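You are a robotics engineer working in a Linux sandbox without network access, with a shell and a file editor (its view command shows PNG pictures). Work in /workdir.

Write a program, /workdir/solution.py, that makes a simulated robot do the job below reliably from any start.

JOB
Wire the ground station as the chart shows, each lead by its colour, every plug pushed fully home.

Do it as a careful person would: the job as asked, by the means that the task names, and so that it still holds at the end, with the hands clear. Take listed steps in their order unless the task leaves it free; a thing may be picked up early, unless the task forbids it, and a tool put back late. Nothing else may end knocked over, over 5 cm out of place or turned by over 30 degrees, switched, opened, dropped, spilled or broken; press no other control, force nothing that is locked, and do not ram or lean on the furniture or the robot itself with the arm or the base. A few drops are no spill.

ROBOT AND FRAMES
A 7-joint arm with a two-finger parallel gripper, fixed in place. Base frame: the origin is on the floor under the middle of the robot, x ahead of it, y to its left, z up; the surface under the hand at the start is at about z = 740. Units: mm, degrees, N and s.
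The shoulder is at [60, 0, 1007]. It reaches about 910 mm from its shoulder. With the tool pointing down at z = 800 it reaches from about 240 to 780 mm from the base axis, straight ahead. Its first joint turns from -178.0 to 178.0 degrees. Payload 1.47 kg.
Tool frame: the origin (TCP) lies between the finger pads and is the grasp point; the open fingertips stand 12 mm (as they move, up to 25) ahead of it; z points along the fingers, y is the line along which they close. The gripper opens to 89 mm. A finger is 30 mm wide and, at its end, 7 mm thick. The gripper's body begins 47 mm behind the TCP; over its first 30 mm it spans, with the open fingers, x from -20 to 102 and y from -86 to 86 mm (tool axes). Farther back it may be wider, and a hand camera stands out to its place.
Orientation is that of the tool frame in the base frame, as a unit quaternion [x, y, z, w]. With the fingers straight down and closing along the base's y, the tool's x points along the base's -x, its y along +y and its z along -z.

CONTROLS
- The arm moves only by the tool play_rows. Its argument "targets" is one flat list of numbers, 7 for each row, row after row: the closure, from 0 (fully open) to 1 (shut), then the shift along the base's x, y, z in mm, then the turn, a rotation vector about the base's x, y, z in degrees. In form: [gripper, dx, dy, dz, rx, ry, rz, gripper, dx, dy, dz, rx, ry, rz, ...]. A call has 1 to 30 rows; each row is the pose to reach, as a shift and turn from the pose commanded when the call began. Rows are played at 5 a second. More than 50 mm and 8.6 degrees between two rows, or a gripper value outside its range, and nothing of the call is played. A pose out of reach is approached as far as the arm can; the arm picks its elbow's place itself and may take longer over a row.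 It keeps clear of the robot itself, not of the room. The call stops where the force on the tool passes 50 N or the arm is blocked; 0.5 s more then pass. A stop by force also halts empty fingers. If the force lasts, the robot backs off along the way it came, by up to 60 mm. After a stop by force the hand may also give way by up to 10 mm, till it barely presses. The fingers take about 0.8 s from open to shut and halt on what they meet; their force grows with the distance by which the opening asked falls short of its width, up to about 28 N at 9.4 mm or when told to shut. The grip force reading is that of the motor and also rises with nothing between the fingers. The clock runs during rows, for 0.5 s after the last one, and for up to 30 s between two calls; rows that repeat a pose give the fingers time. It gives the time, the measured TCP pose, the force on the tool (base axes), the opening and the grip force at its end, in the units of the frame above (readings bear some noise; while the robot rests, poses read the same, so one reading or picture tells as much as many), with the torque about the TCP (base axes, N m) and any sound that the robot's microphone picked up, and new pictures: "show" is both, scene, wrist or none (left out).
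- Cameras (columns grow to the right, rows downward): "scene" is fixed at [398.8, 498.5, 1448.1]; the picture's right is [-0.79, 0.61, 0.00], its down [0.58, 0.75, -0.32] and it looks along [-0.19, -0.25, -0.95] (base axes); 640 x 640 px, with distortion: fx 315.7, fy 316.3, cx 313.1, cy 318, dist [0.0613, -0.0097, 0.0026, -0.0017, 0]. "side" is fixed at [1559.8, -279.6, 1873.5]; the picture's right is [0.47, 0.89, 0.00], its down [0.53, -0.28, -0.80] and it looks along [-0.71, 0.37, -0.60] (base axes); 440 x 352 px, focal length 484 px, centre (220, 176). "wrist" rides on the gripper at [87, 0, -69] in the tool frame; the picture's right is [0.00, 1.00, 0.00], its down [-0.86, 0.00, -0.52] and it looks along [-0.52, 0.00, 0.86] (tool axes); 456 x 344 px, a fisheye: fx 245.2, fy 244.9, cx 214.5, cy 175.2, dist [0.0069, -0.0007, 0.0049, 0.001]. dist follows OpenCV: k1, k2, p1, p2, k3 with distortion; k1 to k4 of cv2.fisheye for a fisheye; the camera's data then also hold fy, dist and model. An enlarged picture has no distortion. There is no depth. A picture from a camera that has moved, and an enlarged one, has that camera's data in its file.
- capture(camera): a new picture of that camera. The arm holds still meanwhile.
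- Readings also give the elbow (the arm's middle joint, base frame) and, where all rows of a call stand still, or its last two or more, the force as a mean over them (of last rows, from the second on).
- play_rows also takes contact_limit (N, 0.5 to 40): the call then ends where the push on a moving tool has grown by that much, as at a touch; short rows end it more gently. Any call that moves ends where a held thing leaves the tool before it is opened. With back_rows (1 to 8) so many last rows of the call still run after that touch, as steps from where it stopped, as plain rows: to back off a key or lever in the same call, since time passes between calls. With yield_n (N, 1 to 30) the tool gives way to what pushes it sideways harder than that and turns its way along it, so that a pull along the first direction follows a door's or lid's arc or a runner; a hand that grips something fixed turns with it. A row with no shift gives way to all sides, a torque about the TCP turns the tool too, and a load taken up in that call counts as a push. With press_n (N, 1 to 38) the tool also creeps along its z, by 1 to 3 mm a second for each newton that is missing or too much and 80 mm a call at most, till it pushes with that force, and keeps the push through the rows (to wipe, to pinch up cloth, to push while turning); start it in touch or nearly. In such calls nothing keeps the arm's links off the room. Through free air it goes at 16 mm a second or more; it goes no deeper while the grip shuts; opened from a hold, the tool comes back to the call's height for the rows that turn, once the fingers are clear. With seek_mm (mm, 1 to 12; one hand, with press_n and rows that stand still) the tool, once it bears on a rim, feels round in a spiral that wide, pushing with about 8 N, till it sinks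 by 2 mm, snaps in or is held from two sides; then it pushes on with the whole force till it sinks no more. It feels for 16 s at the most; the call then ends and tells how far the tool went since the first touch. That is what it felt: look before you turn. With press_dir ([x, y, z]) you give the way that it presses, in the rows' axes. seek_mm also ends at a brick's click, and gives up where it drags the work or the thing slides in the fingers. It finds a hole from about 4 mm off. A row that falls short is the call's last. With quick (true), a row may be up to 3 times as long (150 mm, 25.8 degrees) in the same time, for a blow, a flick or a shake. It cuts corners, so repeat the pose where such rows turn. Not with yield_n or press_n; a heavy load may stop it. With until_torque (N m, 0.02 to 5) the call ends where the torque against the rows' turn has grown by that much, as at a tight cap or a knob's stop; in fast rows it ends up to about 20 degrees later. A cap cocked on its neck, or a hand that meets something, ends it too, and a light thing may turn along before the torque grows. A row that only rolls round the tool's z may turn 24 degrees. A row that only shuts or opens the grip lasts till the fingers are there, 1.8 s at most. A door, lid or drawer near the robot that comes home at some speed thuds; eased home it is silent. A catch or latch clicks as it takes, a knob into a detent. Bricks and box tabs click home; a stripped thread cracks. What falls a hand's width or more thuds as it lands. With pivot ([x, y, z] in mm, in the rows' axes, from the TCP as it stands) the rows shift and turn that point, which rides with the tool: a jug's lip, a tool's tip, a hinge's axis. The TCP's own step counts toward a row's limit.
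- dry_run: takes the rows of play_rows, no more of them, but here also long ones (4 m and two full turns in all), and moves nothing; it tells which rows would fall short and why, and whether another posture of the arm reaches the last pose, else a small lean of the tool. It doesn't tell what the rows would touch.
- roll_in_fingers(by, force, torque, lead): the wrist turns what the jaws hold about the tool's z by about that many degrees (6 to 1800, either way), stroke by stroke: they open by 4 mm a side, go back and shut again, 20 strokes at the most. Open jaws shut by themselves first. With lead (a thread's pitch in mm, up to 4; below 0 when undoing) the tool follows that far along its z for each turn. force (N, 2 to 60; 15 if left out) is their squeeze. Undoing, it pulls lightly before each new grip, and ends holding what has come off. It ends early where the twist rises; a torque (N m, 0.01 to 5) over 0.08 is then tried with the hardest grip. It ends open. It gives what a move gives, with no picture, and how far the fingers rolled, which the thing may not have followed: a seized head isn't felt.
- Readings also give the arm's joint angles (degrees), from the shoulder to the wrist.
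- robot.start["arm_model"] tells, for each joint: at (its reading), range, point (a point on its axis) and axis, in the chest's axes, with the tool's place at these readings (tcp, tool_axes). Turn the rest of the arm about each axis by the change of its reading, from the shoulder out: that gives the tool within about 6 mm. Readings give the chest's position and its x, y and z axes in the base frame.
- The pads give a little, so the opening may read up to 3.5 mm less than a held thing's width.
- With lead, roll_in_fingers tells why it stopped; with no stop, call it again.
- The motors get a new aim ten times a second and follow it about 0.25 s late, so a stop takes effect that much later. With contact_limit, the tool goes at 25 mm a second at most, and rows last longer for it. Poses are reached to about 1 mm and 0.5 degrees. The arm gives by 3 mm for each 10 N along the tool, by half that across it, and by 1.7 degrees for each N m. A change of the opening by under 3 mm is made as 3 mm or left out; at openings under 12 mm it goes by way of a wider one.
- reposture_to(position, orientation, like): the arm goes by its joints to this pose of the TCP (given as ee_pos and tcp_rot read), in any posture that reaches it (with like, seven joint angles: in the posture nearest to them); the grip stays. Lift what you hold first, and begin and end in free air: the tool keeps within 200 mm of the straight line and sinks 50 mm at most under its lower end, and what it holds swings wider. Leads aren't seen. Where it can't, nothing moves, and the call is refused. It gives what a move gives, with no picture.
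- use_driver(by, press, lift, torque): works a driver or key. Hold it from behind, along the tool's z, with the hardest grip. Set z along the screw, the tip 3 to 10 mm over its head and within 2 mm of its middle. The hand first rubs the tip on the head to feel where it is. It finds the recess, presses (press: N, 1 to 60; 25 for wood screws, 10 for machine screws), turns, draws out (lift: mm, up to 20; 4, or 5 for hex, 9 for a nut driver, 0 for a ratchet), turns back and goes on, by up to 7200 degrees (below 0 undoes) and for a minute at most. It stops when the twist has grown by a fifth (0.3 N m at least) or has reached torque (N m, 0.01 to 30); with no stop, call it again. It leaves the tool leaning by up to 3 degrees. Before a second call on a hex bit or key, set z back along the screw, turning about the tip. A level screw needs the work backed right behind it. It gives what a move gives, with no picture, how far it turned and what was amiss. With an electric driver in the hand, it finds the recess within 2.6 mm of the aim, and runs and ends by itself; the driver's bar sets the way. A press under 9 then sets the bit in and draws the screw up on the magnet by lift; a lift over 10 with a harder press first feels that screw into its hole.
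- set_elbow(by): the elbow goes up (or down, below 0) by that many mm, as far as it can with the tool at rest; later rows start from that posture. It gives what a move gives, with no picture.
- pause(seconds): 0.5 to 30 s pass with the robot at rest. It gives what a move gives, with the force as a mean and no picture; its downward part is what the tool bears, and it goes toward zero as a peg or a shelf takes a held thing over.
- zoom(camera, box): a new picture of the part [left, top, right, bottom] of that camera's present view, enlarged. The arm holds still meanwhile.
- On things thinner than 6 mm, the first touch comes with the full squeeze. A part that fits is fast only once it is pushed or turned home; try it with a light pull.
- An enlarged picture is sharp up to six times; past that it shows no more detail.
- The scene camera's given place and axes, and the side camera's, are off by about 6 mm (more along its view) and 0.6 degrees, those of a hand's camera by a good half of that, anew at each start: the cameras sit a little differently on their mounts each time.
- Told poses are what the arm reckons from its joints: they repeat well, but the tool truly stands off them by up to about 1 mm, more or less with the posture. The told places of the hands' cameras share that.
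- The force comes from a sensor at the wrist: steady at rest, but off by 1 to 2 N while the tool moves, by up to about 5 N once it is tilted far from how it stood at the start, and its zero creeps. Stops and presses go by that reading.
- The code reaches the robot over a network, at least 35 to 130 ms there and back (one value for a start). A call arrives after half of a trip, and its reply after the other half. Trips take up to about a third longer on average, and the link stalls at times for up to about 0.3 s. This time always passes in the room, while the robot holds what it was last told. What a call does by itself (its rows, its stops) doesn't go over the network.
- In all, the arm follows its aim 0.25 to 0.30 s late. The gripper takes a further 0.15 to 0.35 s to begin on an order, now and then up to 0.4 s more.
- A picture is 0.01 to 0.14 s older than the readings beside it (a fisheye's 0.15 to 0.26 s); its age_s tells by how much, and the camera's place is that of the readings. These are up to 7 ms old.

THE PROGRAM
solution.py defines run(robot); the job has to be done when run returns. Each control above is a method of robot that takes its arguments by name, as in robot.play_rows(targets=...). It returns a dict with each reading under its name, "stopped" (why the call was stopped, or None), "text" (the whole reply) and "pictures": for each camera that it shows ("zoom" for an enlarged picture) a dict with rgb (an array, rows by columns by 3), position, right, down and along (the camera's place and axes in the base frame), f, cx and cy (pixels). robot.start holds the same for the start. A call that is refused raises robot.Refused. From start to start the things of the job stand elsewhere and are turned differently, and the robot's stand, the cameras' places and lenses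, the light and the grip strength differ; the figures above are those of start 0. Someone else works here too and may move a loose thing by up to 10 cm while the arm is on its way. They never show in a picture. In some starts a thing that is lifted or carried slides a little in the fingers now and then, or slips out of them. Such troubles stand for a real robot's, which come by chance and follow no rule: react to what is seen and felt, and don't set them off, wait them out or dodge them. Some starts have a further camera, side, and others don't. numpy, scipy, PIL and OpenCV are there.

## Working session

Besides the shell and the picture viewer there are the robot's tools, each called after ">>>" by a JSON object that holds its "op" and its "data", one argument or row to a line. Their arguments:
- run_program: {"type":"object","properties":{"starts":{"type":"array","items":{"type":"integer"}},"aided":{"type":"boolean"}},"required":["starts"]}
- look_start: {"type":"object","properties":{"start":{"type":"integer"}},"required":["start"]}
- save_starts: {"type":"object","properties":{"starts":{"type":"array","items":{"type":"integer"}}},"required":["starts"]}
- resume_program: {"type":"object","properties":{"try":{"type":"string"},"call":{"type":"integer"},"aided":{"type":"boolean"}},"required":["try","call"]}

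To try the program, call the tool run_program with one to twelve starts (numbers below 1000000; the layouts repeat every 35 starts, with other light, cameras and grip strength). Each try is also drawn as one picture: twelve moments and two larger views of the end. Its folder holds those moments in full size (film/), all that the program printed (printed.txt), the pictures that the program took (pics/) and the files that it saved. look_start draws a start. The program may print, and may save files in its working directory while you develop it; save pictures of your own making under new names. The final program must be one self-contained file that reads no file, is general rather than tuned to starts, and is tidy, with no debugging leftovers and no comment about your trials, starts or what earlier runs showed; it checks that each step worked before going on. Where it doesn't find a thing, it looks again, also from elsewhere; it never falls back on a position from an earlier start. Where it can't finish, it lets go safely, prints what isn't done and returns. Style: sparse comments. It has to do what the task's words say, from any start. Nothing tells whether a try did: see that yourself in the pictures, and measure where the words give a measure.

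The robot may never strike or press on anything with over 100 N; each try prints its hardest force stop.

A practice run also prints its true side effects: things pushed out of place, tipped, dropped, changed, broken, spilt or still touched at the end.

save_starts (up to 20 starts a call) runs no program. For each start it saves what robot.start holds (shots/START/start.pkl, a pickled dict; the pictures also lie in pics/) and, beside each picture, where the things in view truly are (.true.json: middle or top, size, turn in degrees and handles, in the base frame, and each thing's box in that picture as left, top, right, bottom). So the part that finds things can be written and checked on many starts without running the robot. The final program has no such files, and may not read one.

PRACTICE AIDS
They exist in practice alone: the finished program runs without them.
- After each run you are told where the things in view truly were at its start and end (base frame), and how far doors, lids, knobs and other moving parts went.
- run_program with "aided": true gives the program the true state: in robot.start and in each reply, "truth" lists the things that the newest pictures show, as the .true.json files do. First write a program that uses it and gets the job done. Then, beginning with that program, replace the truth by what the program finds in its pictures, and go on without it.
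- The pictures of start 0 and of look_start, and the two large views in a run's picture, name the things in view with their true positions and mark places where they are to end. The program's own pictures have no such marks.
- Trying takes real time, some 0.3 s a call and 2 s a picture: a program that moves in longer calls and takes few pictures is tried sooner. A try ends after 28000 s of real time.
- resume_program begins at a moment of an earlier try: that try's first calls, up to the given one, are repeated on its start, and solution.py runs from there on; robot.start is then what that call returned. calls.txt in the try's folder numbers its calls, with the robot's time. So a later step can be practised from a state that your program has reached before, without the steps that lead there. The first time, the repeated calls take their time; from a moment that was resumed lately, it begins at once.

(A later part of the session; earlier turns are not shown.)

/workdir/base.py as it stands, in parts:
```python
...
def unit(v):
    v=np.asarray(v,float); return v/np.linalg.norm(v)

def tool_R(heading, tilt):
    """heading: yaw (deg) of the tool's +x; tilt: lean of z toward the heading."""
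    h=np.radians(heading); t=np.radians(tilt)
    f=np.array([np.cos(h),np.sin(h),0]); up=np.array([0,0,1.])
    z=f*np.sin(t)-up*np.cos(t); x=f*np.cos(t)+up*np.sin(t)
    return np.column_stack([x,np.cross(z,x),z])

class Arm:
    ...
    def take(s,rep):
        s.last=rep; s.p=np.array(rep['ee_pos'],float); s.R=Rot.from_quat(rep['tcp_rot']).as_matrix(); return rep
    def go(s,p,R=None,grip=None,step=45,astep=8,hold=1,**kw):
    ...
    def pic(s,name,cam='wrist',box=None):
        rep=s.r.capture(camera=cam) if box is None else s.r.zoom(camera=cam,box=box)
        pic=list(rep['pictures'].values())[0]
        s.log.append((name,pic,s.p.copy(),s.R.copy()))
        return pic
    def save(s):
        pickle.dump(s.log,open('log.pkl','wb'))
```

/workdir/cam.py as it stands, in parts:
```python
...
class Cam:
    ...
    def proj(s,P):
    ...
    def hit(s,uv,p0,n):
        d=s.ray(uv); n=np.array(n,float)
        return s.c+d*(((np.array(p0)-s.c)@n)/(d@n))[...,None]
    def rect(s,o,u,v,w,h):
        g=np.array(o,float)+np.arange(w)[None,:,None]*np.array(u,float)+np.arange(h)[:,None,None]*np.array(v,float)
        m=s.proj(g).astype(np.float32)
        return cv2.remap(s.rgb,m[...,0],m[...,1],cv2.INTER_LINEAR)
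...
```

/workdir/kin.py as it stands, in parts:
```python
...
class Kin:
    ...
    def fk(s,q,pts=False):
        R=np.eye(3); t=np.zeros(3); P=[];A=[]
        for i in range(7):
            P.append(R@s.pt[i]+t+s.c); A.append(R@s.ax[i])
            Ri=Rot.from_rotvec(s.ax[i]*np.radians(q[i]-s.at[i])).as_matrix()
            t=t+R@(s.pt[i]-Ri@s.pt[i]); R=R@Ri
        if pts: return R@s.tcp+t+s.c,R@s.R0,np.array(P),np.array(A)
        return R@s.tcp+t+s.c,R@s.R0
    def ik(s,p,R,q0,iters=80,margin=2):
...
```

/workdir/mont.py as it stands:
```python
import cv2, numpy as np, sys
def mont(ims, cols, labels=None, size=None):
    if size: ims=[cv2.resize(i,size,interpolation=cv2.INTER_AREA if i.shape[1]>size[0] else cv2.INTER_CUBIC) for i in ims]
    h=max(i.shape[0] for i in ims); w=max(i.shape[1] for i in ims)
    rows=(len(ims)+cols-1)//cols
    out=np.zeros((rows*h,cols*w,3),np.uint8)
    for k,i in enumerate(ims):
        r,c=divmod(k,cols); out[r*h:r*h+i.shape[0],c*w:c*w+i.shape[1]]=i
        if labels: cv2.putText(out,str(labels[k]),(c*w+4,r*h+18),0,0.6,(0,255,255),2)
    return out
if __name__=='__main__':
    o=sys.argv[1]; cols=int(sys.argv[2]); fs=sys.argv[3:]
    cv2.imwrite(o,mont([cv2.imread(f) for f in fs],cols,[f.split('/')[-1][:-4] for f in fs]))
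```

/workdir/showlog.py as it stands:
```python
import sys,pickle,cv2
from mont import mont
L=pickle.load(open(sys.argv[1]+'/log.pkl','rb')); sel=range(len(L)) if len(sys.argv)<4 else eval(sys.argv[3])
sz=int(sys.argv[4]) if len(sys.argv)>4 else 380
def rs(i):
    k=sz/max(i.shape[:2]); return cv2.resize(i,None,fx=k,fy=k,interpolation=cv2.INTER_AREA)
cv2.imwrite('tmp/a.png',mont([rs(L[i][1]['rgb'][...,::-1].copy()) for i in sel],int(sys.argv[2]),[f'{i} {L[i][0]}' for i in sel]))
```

View /workdir/tmp/a.png

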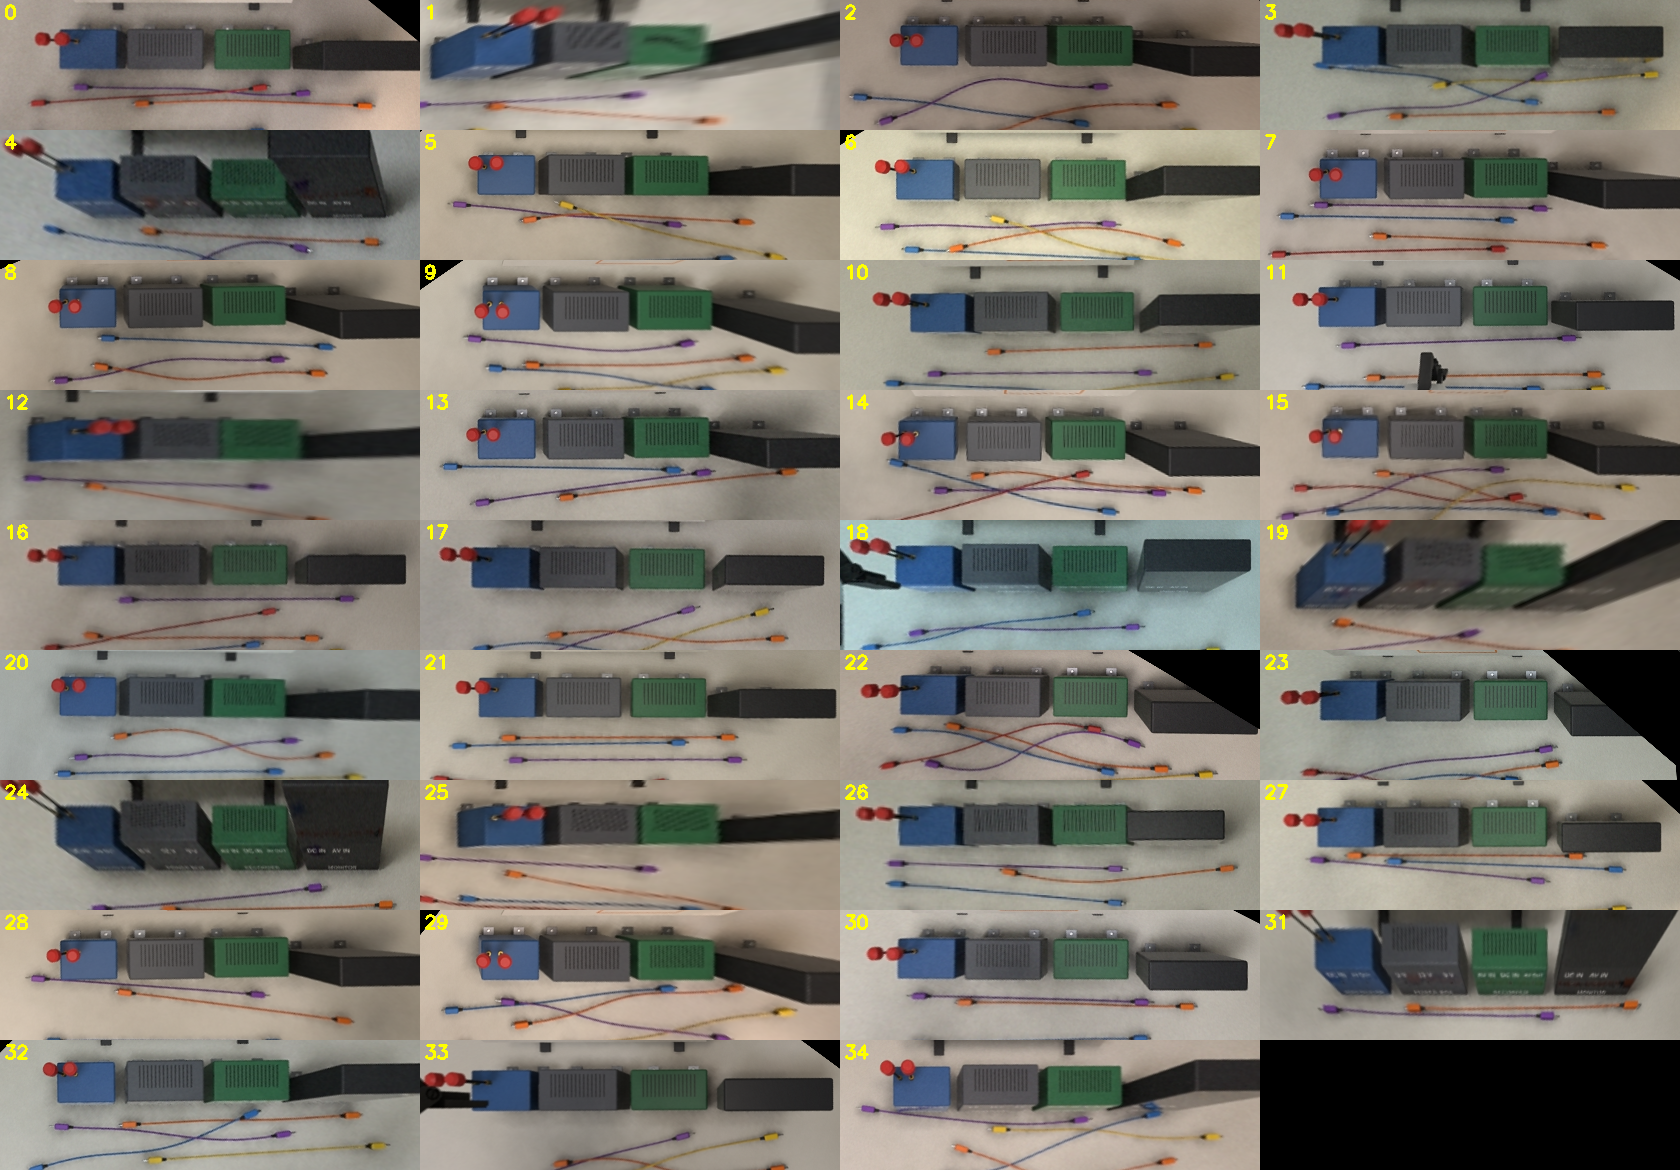

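```bash
cd /workdir; cat > layouts.py <<'E'
import pickle,json,glob,numpy as np
res=pickle.load(open('/workdir/tmp/coarse.pkl','rb'))
def layout(s):
    p,yaw=res[s%35]; p=np.array(p,float)
    if yaw==0: p=np.array([439,round((p[1]+11)/50)*50-11.])
    else: p=np.array([round((p[0]-11)/50)*50+11.,round((p[1]-492)/50)*50+492.])
    th={}
    for f in glob.glob(f'/workdir/shots/{s}/pics/*.true.json'):
        for t in json.load(open(f))['things']:
            if 'plug' in t['name']: th[(t['name'],tuple(t['centre']))]=t
    return p,yaw,list(th.values())
if __name__=='__main__':
  for s in range(35):
    p,yaw,th=layout(s); n=np.array([np.cos(np.radians(yaw)),np.sin(np.radians(yaw))]); u=np.array([n[1],-n[0]])
    out=[]
    for c in 'red yellow blue orange purple'.split():
        q=sorted([(int((t['centre'][:2]-p)@u),int(-(t['centre'][:2]-p)@n)) for t in th if c in t['name']])
        out.append(c[0]+'%d,%d %d,%d'%(*q[0],*q[1]))
    P=np.array([t['centre'][:2] for t in th]); D=np.linalg.norm(P[:,None]-P[None],axis=2)+999*np.eye(10)
    print(s,p.astype(int),' '.join(out),'dmin',int(D.min()))
E
python3 layouts.py; python3 -c "
from cam import *
L=pickle.load(open('runs/004_start4/log.pkl','rb')); C=[Cam(l[1]) for l in L]
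c=C[18]; print([l[0] for l in L][18]); print(c.hit([(345,402),(495,573),(292,522)],[439,0,0],[1,0,0]))
c=Cam(pickle.load(open('shots/31/start.pkl','rb'))['pictures']['scene'])
im=c.rect([439,-311+260,1180],[0,-1,0],[0,0,-1],760,460); cv2.imwrite('tmp/a.png',im[...,::-1])
"
```

```text
0 [311 492] r-288,77 196,41 y-217,185 272,218 b-294,154 191,138 o-60,77 424,79 p-197,42 292,53 dmin 77
1 [ 439 -261] r-189,184 295,211 y-116,119 371,142 b-286,175 198,133 o-72,62 413,95 p-248,58 242,37 dmin 63
2 [211 542] r-198,171 287,191 y-76,167 412,153 b-306,82 176,137 o-105,195 364,95 p-252,134 219,56 dmin 40
3 [111 542] r-186,210 299,206 y-12,42 476,17 b-277,-2 199,79 o-110,113 375,103 p-254,112 223,20 dmin 63
4 [ 439 -111] r-213,200 272,198 y-73,156 417,163 b-295,26 179,128 o-82,30 403,54 p-219,146 250,69 dmin 54
5 [261 492] r-213,187 271,214 y-15,24 460,139 b-139,167 345,144 o-96,58 388,60 p-256,24 231,67 dmin 76
6 [211 542] r-248,211 238,209 y-15,41 459,154 b-201,108 284,129 o-104,105 374,92 p-257,58 232,50 dmin 75
7 [211 542] r-309,136 177,126 y-47,181 442,171 b-290,51 196,62 o-86,97 399,118 p-217,27 272,36 dmin 66
8 [211 492] r-214,174 271,199 y-63,174 425,193 b-112,40 373,66 o-128,103 354,124 p-219,132 267,92 dmin 42
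9 [261 492] r-211,209 274,216 y-27,165 458,114 b-184,111 299,160 o-100,103 385,87 p-233,43 254,53 dmin 61
10 [211 542] r-198,178 286,216 y-17,160 468,101 b-304,116 176,170 o-68,44 417,29 p-209,94 281,92 dmin 84
11 [111 592] r-271,205 215,213 y-116,186 371,147 b-258,139 227,147 o-123,120 361,115 p-182,48 308,34 dmin 33
12 [ 439 -261] r-265,193 220,210 y-61,183 427,192 b-166,158 319,140 o-76,52 404,127 p-209,35 281,54 dmin 68
13 [211 542] r-206,204 280,200 y-121,186 368,167 b-279,28 207,38 o-25,97 457,44 p-211,108 275,44 dmin 68
14 [261 492] r-292,169 179,50 y-116,181 372,210 b-235,25 237,133 o-55,53 428,86 p-139,86 351,91 dmin 77
15 [161 492] r-271,87 212,102 y5,176 463,80 b-198,139 287,134 o-86,53 389,147 p-302,150 171,41 dmin 70
16 [211 492] r-268,140 211,61 y-127,184 361,151 b-308,184 175,135 o-180,113 305,120 p-105,35 385,33 dmin 59
17 [211 542] r-204,211 282,205 y-91,174 379,46 b-232,130 250,147 o-71,99 412,104 p-254,164 217,42 dmin 40
18 [161 592] r-236,179 248,220 y-46,158 442,134 b-330,128 148,49 o-170,167 315,190 p-229,95 260,81 dmin 67
19 [ 439 -161] r-187,204 299,196 y-71,182 419,173 b-310,195 172,133 o-113,33 369,97 p-318,121 168,55 dmin 74
20 [261 492] r-189,186 296,213 y-18,159 471,138 b-201,136 284,125 o-73,49 401,87 p-165,98 321,54 dmin 51
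21 [161 492] r-324,140 159,147 y-62,219 423,158 b-283,66 203,57 o-173,48 312,45 p-160,98 330,95 dmin 51
22 [211 542] r-292,132 178,42 y-54,184 433,142 b-266,51 210,139 o-143,41 331,130 p-194,128 270,74 dmin 82
23 [211 542] r-287,135 190,218 y-137,219 351,202 b-311,188 171,153 o-214,196 263,116 p-231,159 251,82 dmin 36
24 [ 439 -261] r-264,118 211,202 y-113,172 377,192 b-229,186 246,135 o-37,91 448,81 p-197,89 291,42 dmin 73
25 [ 439 -261] r-287,113 196,154 y-48,157 441,181 b-196,112 289,139 o-95,58 383,143 p-293,21 196,49 dmin 69
26 [ 439 -261] r-269,150 213,199 y-98,160 392,159 b-280,80 203,125 o-30,55 452,51 p-283,34 207,49 dmin 46
27 [161 592] r-229,219 257,206 y-80,184 407,144 b-88,39 397,57 o-176,25 310,28 p-260,35 228,81 dmin 84
28 [161 542] r-268,222 217,226 y-142,185 347,214 b-241,148 245,156 o-82,42 399,109 p-275,9 213,50 dmin 74
29 [311 492] r-245,177 239,212 y-9,181 471,93 b-275,93 208,41 o-116,125 358,41 p-150,73 332,153 dmin 61
30 [211 542] r-208,187 277,195 y-108,221 381,210 b-207,156 279,141 o-105,64 381,70 p-207,50 283,61 dmin 31
31 [ 439 -311] r-287,173 196,123 y-75,158 414,190 b-184,182 300,145 o-46,31 440,24 p-235,34 255,48 dmin 95
32 [161 542] r-248,203 238,193 y-13,125 475,98 b-271,141 197,27 o-67,47 418,31 p-217,49 270,71 dmin 66
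33 [161 492] r-185,188 300,194 y-85,175 390,62 b-164,168 321,156 o-77,120 402,134 p-280,188 194,60 dmin 29
34 [211 592] r-286,204 199,223 y18,43 506,61 b-92,150 370,10 o-67,87 403,117 p-281,-4 207,22 dmin 68
sc
[[ 439.         -377.12148465  920.04351782]
 [ 439.         -538.61034969  919.5823825 ]
 [ 439.         -377.32582645  733.1913202 ]]
```

```bash
cd /workdir; cat > kq.py <<'E'
from kin import *
from base import tool_R
k=Kin(pickle.load(open('shots/4/start.pkl','rb')))
def solve(p,R,side,lim=172):
    """least-swivel solution with j7 on the given side"""
    az=np.degrees(np.arctan2(p[1],p[0]-60)); hx=np.degrees(np.arctan2(R[1,0],R[0,0]))
    j7=(az-hx)%360-(360 if side<0 else 0)
    k.rng[6]=[-400,400]
    q,e=k.ik(p,R,[az,10,0,120,0,50,j7])
    if e>1: return 'far'
    while abs(q[6])>lim:
        t=q[6]-np.sign(q[6])*min(5,abs(q[6])-lim+.01); k.rng[6]=[t-2.01,t+2.01]
        q2,e=k.ik(p,R,np.r_[q[:6],t])
        if e>1 or k.fk(q2,True)[2][3][2]<1050: return 'no%d'%abs(q[6])
        q=q2
    return '%d/%d'%(q[6],k.fk(q,True)[2][3][2]-1000)
if __name__=='__main__':
  for o,yaw in (((439,-111),0),((439,-311),0),((111,542),90),((211,592),90),((311,492),90),((161,492),90)):
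    n=np.array([np.cos(np.radians(yaw)),np.sin(np.radians(yaw)),0]); u=np.array([n[1],-n[0],0]); O=np.r_[o,0]
    print(o)
    for side in (1,-1):
        print(' sock',side,[ (s,solve(O+u*s-n*25+[0,0,802],tool_R(yaw+180,-(22 if s>250 else 10)),side)) for s in (-180,-130,-48,0,48,124,172,220,302,352)])
    for h in (-90,-60,-30):
        print(' grasp+',h,[((s,d),solve(O+u*s-n*d+[0,0,768],tool_R(yaw+180+h,-20),1)) for s in (120,200,280,360) for d in (80,180)])
E
python3 kq.py
```

```text
(439, -111)
 sock 1 [(-180, 'no196'), (-130, 'no184'), (-48, '164/304'), (0, '153/303'), (48, '143/300'), (124, '132/294'), (172, '127/287'), (220, '123/277'), (302, '97/258'), (352, '98/240')]
 sock -1 [(-180, '-163/303'), (-130, '-172/304'), (-48, 'no195'), (0, 'no206'), (48, 'no216'), (124, 'no227'), (172, 'no232'), (220, 'no181'), (302, 'no197'), (352, 'no201')]
 grasp+ -90 [((120, 80), 'no287'), ((120, 180), 'no286'), ((200, 80), 'no183'), ((200, 180), 'no277'), ((280, 80), 'no174'), ((280, 180), '172/256'), ((360, 80), '172/137'), ((360, 180), '172/236')]
 grasp+ -60 [((120, 80), 'no269'), ((120, 180), '172/302'), ((200, 80), '172/278'), ((200, 180), '172/295'), ((280, 80), '172/265'), ((280, 180), '170/281'), ((360, 80), '172/243'), ((360, 180), '164/261')]
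 grasp+ -30 [((120, 80), '129/292'), ((120, 180), '120/297'), ((200, 80), '126/282'), ((200, 180), '85/295'), ((280, 80), '128/266'), ((280, 180), '99/281'), ((360, 80), '129/242'), ((360, 180), '109/259')]
(439, -311)
 sock 1 [(-180, '149/302'), (-130, '140/299'), (-48, '129/290'), (0, '124/282'), (48, '121/270'), (124, '117/246'), (172, '115/225'), (220, '114/199'), (302, '102/145'), (352, '105/72')]
 sock -1 [(-180, 'no210'), (-130, 'no219'), (-48, 'no230'), (0, 'no180'), (48, 'no188'), (124, 'no197'), (172, 'no204'), (220, 'no210'), (302, 'no227'), (352, 'no239')]
 grasp+ -90 [((120, 80), 'no175'), ((120, 180), '172/248'), ((200, 80), '172/127'), ((200, 180), '172/222'), ((280, 80), 'no176'), ((280, 180), '172/184'), ((360, 80), 'no183'), ((360, 180), '172/126')]
 grasp+ -60 [((120, 80), '172/255'), ((120, 180), '166/272'), ((200, 80), '172/229'), ((200, 180), '162/248'), ((280, 80), '172/193'), ((280, 180), '160/214'), ((360, 80), '171/136'), ((360, 180), '159/165')]
 grasp+ -30 [((120, 80), '129/255'), ((120, 180), '105/271'), ((200, 80), '129/227'), ((200, 180), '112/245'), ((280, 80), '130/187'), ((280, 180), '116/208'), ((360, 80), '131/123'), ((360, 180), '120/152')]
(111, 542)
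 sock 1 [(-180, '172/245'), (-130, '172/258'), (-48, '172/268'), (0, '172/268'), (48, '165/265'), (124, '155/257'), (172, '150/249'), (220, '145/239'), (302, '123/225'), (352, '121/206')]
 sock -1 [(-180, '-161/263'), (-130, '-168/267'), (-48, '-172/268'), (0, '-172/263'), (48, '-172/254'), (124, '-172/226'), (172, '-172/196'), (220, '-172/145'), (302, 'no181'), (352, 'no188')]
 grasp+ -90 [((120, 80), 'no219'), ((120, 180), 'no291'), ((200, 80), 'no209'), ((200, 180), 'no200'), ((280, 80), 'no202'), ((280, 180), 'no190'), ((360, 80), 'no202'), ((360, 180), 'no185')]
 grasp+ -60 [((120, 80), 'no181'), ((120, 180), 'no272'), ((200, 80), '172/182'), ((200, 180), '172/260'), ((280, 80), '172/198'), ((280, 180), '172/256'), ((360, 80), '172/188'), ((360, 180), '172/241')]
 grasp+ -30 [((120, 80), '172/263'), ((120, 180), '172/289'), ((200, 80), '172/256'), ((200, 180), '164/281'), ((280, 80), '169/240'), ((280, 180), '150/267'), ((360, 80), '159/217'), ((360, 180), '143/248')]
(211, 592)
 sock 1 [(-180, '172/245'), (-130, '172/248'), (-48, '166/244'), (0, '161/238'), (48, '155/231'), (124, '148/212'), (172, '144/196'), (220, '141/175'), (302, '126/150'), (352, '125/107')]
 sock -1 [(-180, '-172/248'), (-130, '-172/245'), (-48, '-172/231'), (0, '-172/214'), (48, '-172/188'), (124, 'no176'), (172, 'no180'), (220, 'no188'), (302, 'no198'), (352, 'no209')]
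 grasp+ -90 [((120, 80), 'no214'), ((120, 180), 'no203'), ((200, 80), 'no209'), ((200, 180), 'no195'), ((280, 80), 'no209'), ((280, 180), 'no193'), ((360, 80), 'no209'), ((360, 180), 'no192')]
 grasp+ -60 [((120, 80), 'no174'), ((120, 180), '172/233'), ((200, 80), '172/147'), ((200, 180), '172/230'), ((280, 80), '172/139'), ((280, 180), '172/214'), ((360, 80), '172/106'), ((360, 180), '172/186')]
 grasp+ -30 [((120, 80), '172/235'), ((120, 180), '171/267'), ((200, 80), '172/216'), ((200, 180), '158/251'), ((280, 80), '164/188'), ((280, 180), '151/227'), ((360, 80), '158/145'), ((360, 180), '146/194')]
(311, 492)
 sock 1 [(-180, '167/283'), (-130, '159/280'), (-48, '148/271'), (0, '143/263'), (48, '138/252'), (124, '132/229'), (172, '129/209'), (220, '127/183'), (302, '113/141'), (352, '115/76')]
 sock -1 [(-180, '-172/276'), (-130, '-172/265'), (-48, '-172/228'), (0, '-172/187'), (48, 'no176'), (124, 'no187'), (172, 'no195'), (220, 'no202'), (302, 'no216'), (352, 'no229')]
 grasp+ -90 [((120, 80), 'no192'), ((120, 180), 'no178'), ((200, 80), 'no190'), ((200, 180), 'no177'), ((280, 80), 'no190'), ((280, 180), 'no174'), ((360, 80), 'no196'), ((360, 180), 'no180')]
 grasp+ -60 [((120, 80), '172/227'), ((120, 180), '172/265'), ((200, 80), '172/208'), ((200, 180), '172/246'), ((280, 80), '172/177'), ((280, 180), '172/218'), ((360, 80), '172/127'), ((360, 180), '172/177')]
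 grasp+ -30 [((120, 80), '156/245'), ((120, 180), '132/268'), ((200, 80), '149/220'), ((200, 180), '132/247'), ((280, 80), '145/184'), ((280, 180), '131/215'), ((360, 80), '143/127'), ((360, 180), '132/170')]
(161, 492)
 sock 1 [(-180, '172/275'), (-130, '172/282'), (-48, '170/284'), (0, '162/281'), (48, '155/277'), (124, '145/267'), (172, '140/258'), (220, '136/246'), (302, '114/228'), (352, '113/206')]
 sock -1 [(-180, '-166/283'), (-130, '-172/284'), (-48, '-172/279'), (0, '-172/270'), (48, '-172/255'), (124, '-172/212'), (172, '-172/159'), (220, 'no178'), (302, 'no190'), (352, 'no196')]
 grasp+ -90 [((120, 80), 'no206'), ((120, 180), 'no288'), ((200, 80), 'no199'), ((200, 180), 'no184'), ((280, 80), 'no196'), ((280, 180), 'no181'), ((360, 80), 'no189'), ((360, 180), 'no175')]
 grasp+ -60 [((120, 80), '172/221'), ((120, 180), 'no269'), ((200, 80), '172/234'), ((200, 180), '172/276'), ((280, 80), '172/225'), ((280, 180), '172/263'), ((360, 80), '172/205'), ((360, 180), '172/243')]
 grasp+ -30 [((120, 80), '172/274'), ((120, 180), '165/293'), ((200, 80), '166/261'), ((200, 180), '133/282'), ((280, 80), '155/243'), ((280, 180), '132/266'), ((360, 80), '149/216'), ((360, 180), '132/243')]
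```

```bash
cd /workdir; cat base.py cam.py > solution.py; cat >> solution.py <<'E'
def gr(w): return 1-w/88.8
def zs(a,cam='scene',half=80):
    c=Cam(a.r.start['pictures'][cam]); u,v=c.proj(a.p-a.R[:,2]*80)
    a.pic('ext',cam,box=[int(u-half),int(v-half),int(u+half),int(v+half)])
def run(robot):
    a=Arm(robot)
    c=robot.start['pictures']['scene']['position']; print(c)
    p=np.array([400,-380,1050.])
    v=unit(c-(p+[0,0,80])); z=unit(np.array([0,0,-1])+v*v[2])
    R=np.column_stack([np.cross(-v,z),-v,z])
    if R[:,0]@a.R[:,0]<0: R=R@np.diag([-1,-1,1])
    a.go(p,R,grip=gr(24),hold=4); zs(a)
    R2=R@Rot.from_rotvec([0,0,-90],degrees=True).as_matrix()
    a.go(p,R2,hold=4); zs(a)
    a.go(p,R2,grip=0,hold=5); zs(a)
    a.go([330,-660,900],tool_R(180,-35),hold=2); a.pic('mon')
    a.go([300,-660,1000],tool_R(180,-35),hold=2); a.pic('mon')
    a.go([400,-660,1050],tool_R(180,0),hold=2); a.pic('mon')
    a.save()
E
```

```text
(no output)
```

>>> {"op": "run_program", "data": {
  "starts": [31]
}}

```text
start 31: the program ran to its end; ended at 13 s after 12 calls; force stops 0; side effects: none; picture: runs/006_start31/film.png
truly, at the start (base frame, mm): red lead middle [293.0, -265.0, 743.0]; red plug middle [266.0, -24.0, 746.0], turned 6.0 degrees; red plug middle [316.0, -507.0, 746.0], turned -174.0 degrees; yellow lead middle [259.0, -480.0, 743.0]; yellow plug middle [281.0, -236.0, 747.0], turned -10.0 degrees; yellow plug middle [249.0, -725.0, 746.0], turned 177.0 degrees; blue lead middle [276.0, -369.0, 743.0]; blue plug middle [257.0, -127.0, 746.0], turned 4.0 degrees; blue plug middle [294.0, -611.0, 746.0], turned -176.0 degrees; orange lead middle [411.0, -508.0, 743.0]; orange plug middle [408.0, -265.0, 746.0], turned 0.0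 degrees; orange plug middle [415.0, -751.0, 746.0], turned -179.0 degrees; purple lead middle [397.0, -321.0, 743.0]; purple plug middle [405.0, -76.0, 746.0], turned -2.0 degrees; purple plug middle [391.0, -566.0, 746.0], turned 178.0 degrees
truly, at the end (base frame, mm): red lead middle [293.0, -265.0, 743.0]; red plug middle [266.0, -24.0, 746.0], turned 6.0 degrees; red plug middle [316.0, -507.0, 746.0], turned -174.0 degrees; yellow lead middle [259.0, -480.0, 743.0]; yellow plug middle [281.0, -236.0, 747.0], turned -10.0 degrees; yellow plug middle [249.0, -725.0, 746.0], turned 177.0 degrees; blue lead middle [276.0, -369.0, 743.0]; blue plug middle [257.0, -127.0, 746.0], turned 4.0 degrees; blue plug middle [294.0, -611.0, 746.0], turned -176.0 degrees; orange lead middle [411.0, -508.0, 743.0]; orange plug middle [408.0, -265.0, 746.0], turned 0.0 degrees; orange plug middle [415.0, -751.0, 746.0], turned -179.0 degrees; purple lead middle [397.0, -321.0, 743.0]; purple plug middle [405.0, -76.0, 746.0], turned -2.0 degrees; purple plug middle [391.0, -566.0, 746.0], turned 178.0 degrees
[  54.1 -498.7 1289.6]
go [ 400. -380. 1050.] -> [ 399.9 -380.1 1049.8] rot err 0.30 None [-164.0, -57.1, 82.5, 82.4, 34.1, 99.4, 175.4] [1.0, 0.1, 0.6] 24.5
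go [ 400. -380. 1050.] -> [ 401.  -380.  1049.7] rot err 0.32 None [-163.7, -40.0, 98.7, 84.1, 16.4, 92.1, 97.5] [1.2, 0.1, 0.5] 24.5
go [ 400. -380. 1050.] -> [ 399.3 -380.3 1050.3] rot err 0.20 None [-163.6, -40.1, 98.5, 84.1, 16.2, 92.2, 97.4] [1.0, -0.1, 0.7] 88.7
go [ 330 -660  900] -> [ 381.9 -453.8 1011.2] rot err 45.12 None [-175.4, -52.4, 89.6, 85.5, 44.7, 90.1, 83.5] [0.3, 0.0, 0.3] 88.7
go [ 300 -660 1000] -> [ 382.3 -454.9 1011.2] rot err 45.02 None [-175.7, -52.4, 89.8, 85.2, 44.7, 90.1, 83.6] [0.6, 0.2, 0.3] 88.7
go [ 400 -660 1050] -> [ 382.2 -455.  1011.1] rot err 16.45 None [-175.7, -52.4, 89.8, 85.3, 44.7, 90.1, 83.6] [0.5, 0.0, 0.3] 88.7
```

```bash
cd /workdir; python3 -c "
from cam import *
from mont import mont
L=pickle.load(open('runs/006_start31/log.pkl','rb')); ims=[]
for i,ax in ((0,0),(1,1),(2,1)):
  n,pic,p,R=L[i]; c=Cam(pic)
  im=c.rect(p-R[:,ax]*120-R[:,2]*220,R[:,ax]/2.5,R[:,2]/2.5,600,650)[...,::-1].copy()
  im=np.clip(im*1.3,0,255).astype(np.uint8)
  for x in range(0,600,50): im[::5,x]=(0,0,255) if x==300 else (0,255,0)
  for y in range(0,650,50): im[y,::5]=(0,0,255) if y==550 else (0,255,0)
  ims.append(im); print(np.linalg.norm(c.c-p))
cv2.imwrite('tmp/a.png',mont(ims,3))
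c=Cam(pickle.load(open('shots/31/start.pkl','rb'))['pictures']['scene'])
im=c.rect([439,-311+260,1000],[0,-1,0],[0,0,-1],760,300)[...,::-1].copy()
for y in range(0,300,20): im[y,::8]=(0,255,0)
cv2.imwrite('tmp/b.png',im)
"
```

```text
437.2043458155465
438.1567185380134
436.4012946818558
```

View /workdir/tmp/a.png

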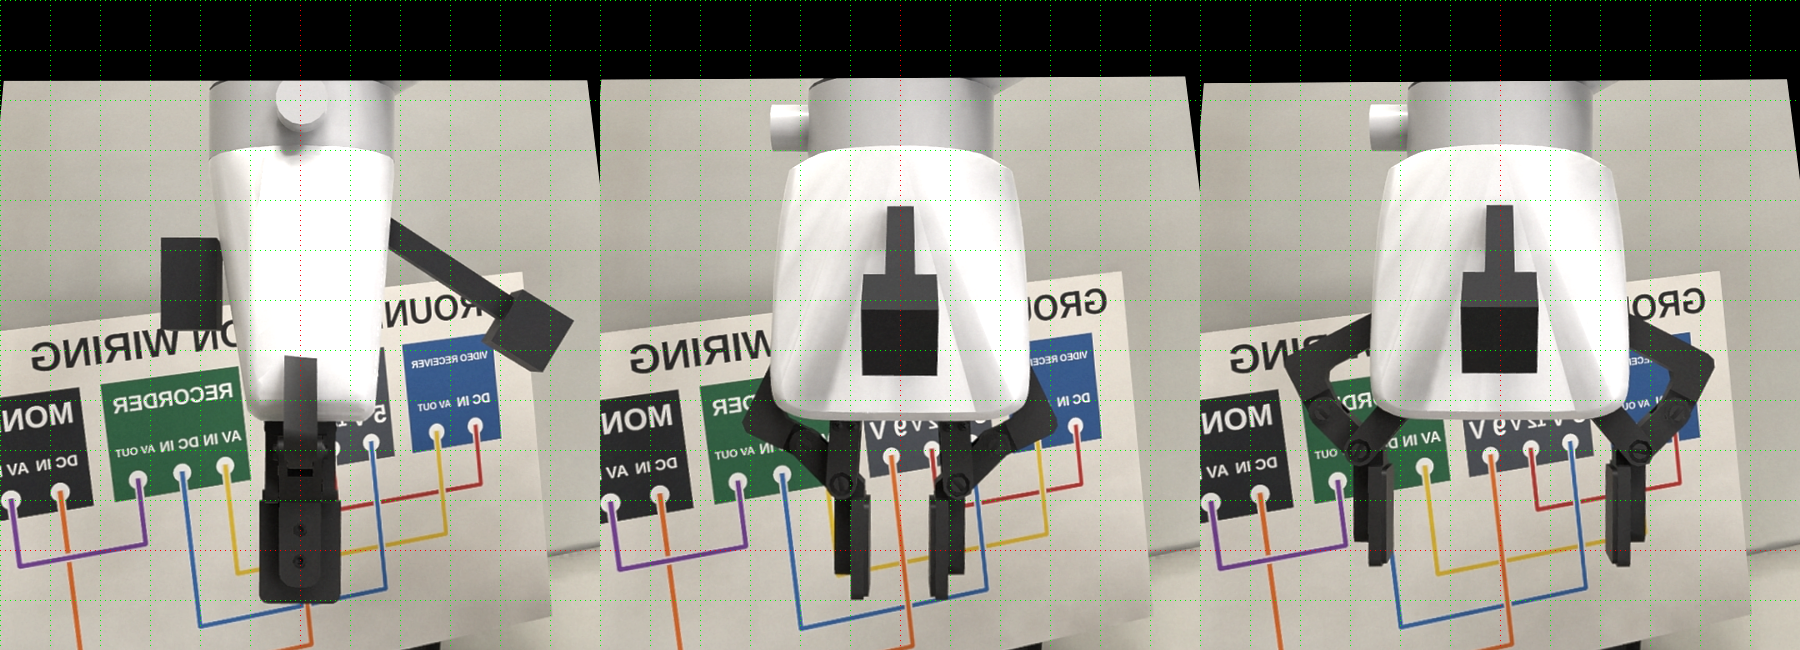

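View /workdir/tmp/b.png

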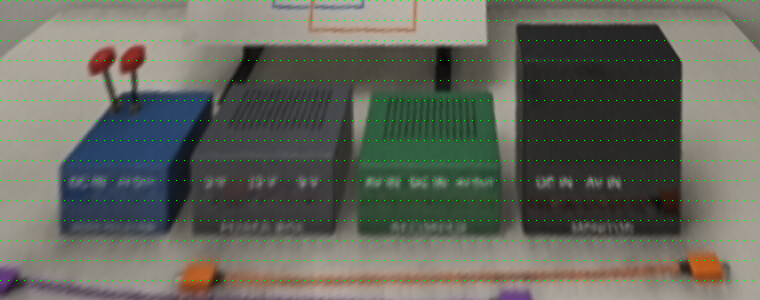

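```bash
cd /workdir; cat base.py cam.py kin.py > solution.py; cat >> solution.py <<'E'
def gr(w): return 1-w/88.8
def dry(a,p,R):
    d=np.array(p,float)-a.p; rv=Rot.from_matrix(R@a.R.T).as_rotvec(degrees=True)
    n=10; rows=[[a.grip,*(d*k/n),*(rv*k/n)] for k in range(1,n+1)]
    rep=a.r.dry_run(targets=[float(x) for r in rows for x in r])
    return rep
def run(robot):
    a=Arm(robot); k=Kin(robot.start)
    p=np.array([400,-150,950.]); R=tool_R(0,20)
    q,e=k.ik(p,R,[-20,-20,0,140,0,40,-20]); print(q,e)
    rep=a.take(robot.reposture_to(position=p.tolist(),orientation=Rot.from_matrix(R).as_quat().tolist(),like=q.tolist())); print(rep['text'])
    print(dry(a,[382,0,802],tool_R(0,45)))
    for t in (25,30,35,40,45):
        for y in (69,19,-31,-63,-111,-160):
            print('sock',t,y,dry(a,[382,y,802],tool_R(0,t))['text'][:150].replace('\n',' '))
    for t in (30,45):
        for x,y,h in ((225,180,90),(225,100,90),(225,0,90),(225,-100,90),(280,180,90),(280,50,90),(225,-250,-90),(225,-380,-90)):
            print('plug',t,x,y,dry(a,[x,y,768],tool_R(h,t))['text'][:150].replace('\n',' '))
    a.go([382,19,802],tool_R(0,30),hold=2); a.pic('s','scene'); a.pic('w')
    a.go([382,-111,802],tool_R(0,45),hold=2); a.pic('s','scene'); a.pic('w')
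    a.go([382,19,802],tool_R(0,45),hold=2); a.pic('s','scene'); a.pic('w')
    a.save()
E
```

```text
(no output)
```

>>> {"op": "run_program", "data": {
  "starts": [4]
}}

```text
start 4: the program ran to its end; ended at 11 s after 57 calls; force stops 0; side effects: none; picture: runs/007_start4/film.png
truly, at the start (base frame, mm): red lead middle [240.0, -141.0, 743.0]; red plug middle [239.0, 102.0, 746.0], turned 0.0 degrees; red plug middle [241.0, -383.0, 746.0], turned -180.0 degrees; yellow lead middle [280.0, -283.0, 743.0]; yellow plug middle [283.0, -38.0, 746.0], turned -1.0 degrees; yellow plug middle [276.0, -528.0, 746.0], turned 179.0 degrees; blue lead middle [368.0, -54.0, 743.0]; blue plug middle [413.0, 184.0, 746.0], turned -13.0 degrees; blue plug middle [311.0, -290.0, 746.0], turned 167.0 degrees; orange lead middle [397.0, -271.0, 743.0]; orange plug middle [409.0, -29.0, 746.0], turned -3.0 degrees; orange plug middle [385.0, -514.0, 746.0], turned 177.0 degrees; purple lead middle [338.0, -127.0, 744.0]; purple plug middle [293.0, 108.0, 746.0], turned -4.0 degrees; purple plug middle [370.0, -361.0, 746.0], turned 166.0 degrees
truly, at the end (base frame, mm): red lead middle [240.0, -141.0, 743.0]; red plug middle [239.0, 102.0, 746.0], turned 0.0 degrees; red plug middle [241.0, -383.0, 746.0], turned -180.0 degrees; yellow lead middle [280.0, -283.0, 743.0]; yellow plug middle [283.0, -38.0, 746.0], turned -1.0 degrees; yellow plug middle [276.0, -528.0, 746.0], turned 179.0 degrees; blue lead middle [368.0, -54.0, 743.0]; blue plug middle [413.0, 184.0, 746.0], turned -13.0 degrees; blue plug middle [311.0, -290.0, 746.0], turned 167.0 degrees; orange lead middle [397.0, -271.0, 743.0]; orange plug middle [409.0,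 -29.0, 746.0], turned -3.0 degrees; orange plug middle [385.0, -514.0, 746.0], turned 177.0 degrees; purple lead middle [338.0, -127.0, 744.0]; purple plug middle [293.0, 108.0, 746.0], turned -4.0 degrees; purple plug middle [370.0, -361.0, 746.0], turned 166.0 degrees
{'stopped': None, 'text': 'every row is in reach', 'every row is in reach': '', 'pictures': {}}
sock 25 69 every row is in reach
sock 25 19 every row is in reach
sock 25 -31 every row is in reach
sock 25 -63 every row is in reach
sock 25 -111 every row is in reach
sock 25 -160 every row is in reach
sock 30 69 every row is in reach
sock 30 19 every row is in reach
sock 30 -31 every row is in reach
sock 30 -63 every row is in reach
sock 30 -111 every row is in reach
sock 30 -160 every row is in reach
sock 35 69 every row is in reach
sock 35 19 every row is in reach
sock 35 -31 every row is in reach
sock 35 -63 every row is in reach
sock 35 -111 every row is in reach
sock 35 -160 every row is in reach
sock 40 69 every row is in reach
sock 40 19 every row is in reach
sock 40 -31 every row is in reach
sock 40 -63 every row is in reach
sock 40 -111 every row is in reach
sock 40 -160 every row is in reach
sock 45 69 every row is in reach
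sock 45 19 every row is in reach
sock 45 -31 every row is in reach
sock 45 -63 every row is in reach
sock 45 -111 every row is in reach
sock 45 -160 every row is in reach
plug 30 225 180 would fall short: row 8, 9, 10 (row 8: joint 4 at its end (1 is at the shoulder); short by 42.0 mm and 10.0 degrees; another posture of the arm reache
plug 30 225 100 would fall short: row 9, 10 (row 9: the arm would meet the robot's body; short by 27.0 mm and 7.0 degrees; another posture of the arm reaches the last
plug 30 225 0 every row is in reach
plug 30 225 -100 every row is in reach
plug 30 280 180 every row is in reach
plug 30 280 50 every row is in reach
plug 30 225 -250 every row is in reach
plug 30 225 -380 every row is in reach
plug 45 225 180 would fall short: row 7, 8, 9, 10 (row 7: the arm would meet the robot's body; short by 19.0 mm and 4.0 degrees; another posture of the arm reaches th
plug 45 225 100 every row is in reach
plug 45 225 0 every row is in reach
plug 45 225 -100 every row is in reach
plug 45 280 180 every row is in reach
plug 45 280 50 every row is in reach
plug 45 225 -250 every row is in reach
plug 45 225 -380 every row is in reach
go [382  19 802] -> [382.   19.  801.9] rot err 0.15 None [20.5, -8.9, -8.4, 179.8, 19.5, -21.5, -8.4] [0.5, -0.3, -0.3] 88.8
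go [ 382 -111  802] -> [381.7 -18.6 802.4] rot err 10.70 None [74.6, -16.5, -72.3, 180.9, 26.3, -34.1, -29.1] [0.9, -0.1, -0.4] 88.8
go [382  19 802] -> [381.4 -18.9 802.2] rot err 10.45 None [75.8, -16.1, -73.9, 181.2, 25.0, -35.0, -28.2] [0.6, -0.1, -0.6] 88.8
```

```bash
cd /workdir; d=$(ls -d runs/* | tail -1); cut -c1-330 $d/printed.txt; python3 showlog.py $d 3 '[0,2,4,1,3,5]' 500
```

```text
[-19.2264097  -30.94824821  -8.33419844 154.38672515   7.49590174
  38.63131574 -32.19745869] 0
clock: 4.6
ee_pos: [400.1, -149.7, 949.5]
tcp_rot: [0.985, -0.002, 0.173, 0.001]
wrist_force: [0.4, -0.3, -0.1]
wrist_torque: [0.04, 0.05, 0.03]
opening: 88.8
grasp_force: 0.0
joint angles: [-19.4, -31.0, -8.0, 154.5, 7.4, 38.5, -31.7]
elbow: [-43.2, 27.9, 1285.2]
chest position: [-0.0, -0.0, 1007.1]
chest axes: [[1.0, 0.0, 0.0], [0.0, 1.0, 0.0], [0.0, 0.0, 1.0]]
{'stopped': None, 'text': 'every row is in reach', 'every row is in reach': '', 'pictures': {}}
sock 25 69 every row is in reach
sock 25 19 every row is in reach
sock 25 -31 every row is in reach
sock 25 -63 every row is in reach
sock 25 -111 every row is in reach
sock 25 -160 every row is in reach
sock 30 69 every row is in reach
sock 30 19 every row is in reach
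sock 30 -31 every row is in reach
sock 30 -63 every row is in reach
sock 30 -111 every row is in reach
sock 30 -160 every row is in reach
sock 35 69 every row is in reach
sock 35 19 every row is in reach
sock 35 -31 every row is in reach
sock 35 -63 every row is in reach
sock 35 -111 every row is in reach
sock 35 -160 every row is in reach
sock 40 69 every row is in reach
sock 40 19 every row is in reach
sock 40 -31 every row is in reach
sock 40 -63 every row is in reach
sock 40 -111 every row is in reach
sock 40 -160 every row is in reach
sock 45 69 every row is in reach
sock 45 19 every row is in reach
sock 45 -31 every row is in reach
sock 45 -63 every row is in reach
sock 45 -111 every row is in reach
sock 45 -160 every row is in reach
plug 30 225 180 would fall short: row 8, 9, 10 (row 8: joint 4 at its end (1 is at the shoulder); short by 42.0 mm and 10.0 degrees; another posture of the arm reache
plug 30 225 100 would fall short: row 9, 10 (row 9: the arm would meet the robot's body; short by 27.0 mm and 7.0 degrees; another posture of the arm reaches the last
plug 30 225 0 every row is in reach
plug 30 225 -100 every row is in reach
plug 30 280 180 every row is in reach
plug 30 280 50 every row is in reach
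plug 30 225 -250 every row is in reach
plug 30 225 -380 every row is in reach
plug 45 225 180 would fall short: row 7, 8, 9, 10 (row 7: the arm would meet the robot's body; short by 19.0 mm and 4.0 degrees; another posture of the arm reaches th
plug 45 225 100 every row is in reach
plug 45 225 0 every row is in reach
plug 45 225 -100 every row is in reach
plug 45 280 180 every row is in reach
plug 45 280 50 every row is in reach
plug 45 225 -250 every row is in reach
plug 45 225 -380 every row is in reach
go [382  19 802] -> [382.   19.  801.9] rot err 0.15 None [20.5, -8.9, -8.4, 179.8, 19.5, -21.5, -8.4] [0.5, -0.3, -0.3] 88.8
go [ 382 -111  802] -> [381.7 -18.6 802.4] rot err 10.70 None [74.6, -16.5, -72.3, 180.9, 26.3, -34.1, -29.1] [0.9, -0.1, -0.4] 88.8
go [382  19 802] -> [381.4 -18.9 802.2] rot err 10.45 None [75.8, -16.1, -73.9, 181.2, 25.0, -35.0, -28.2] [0.6, -0.1, -0.6] 88.8
```

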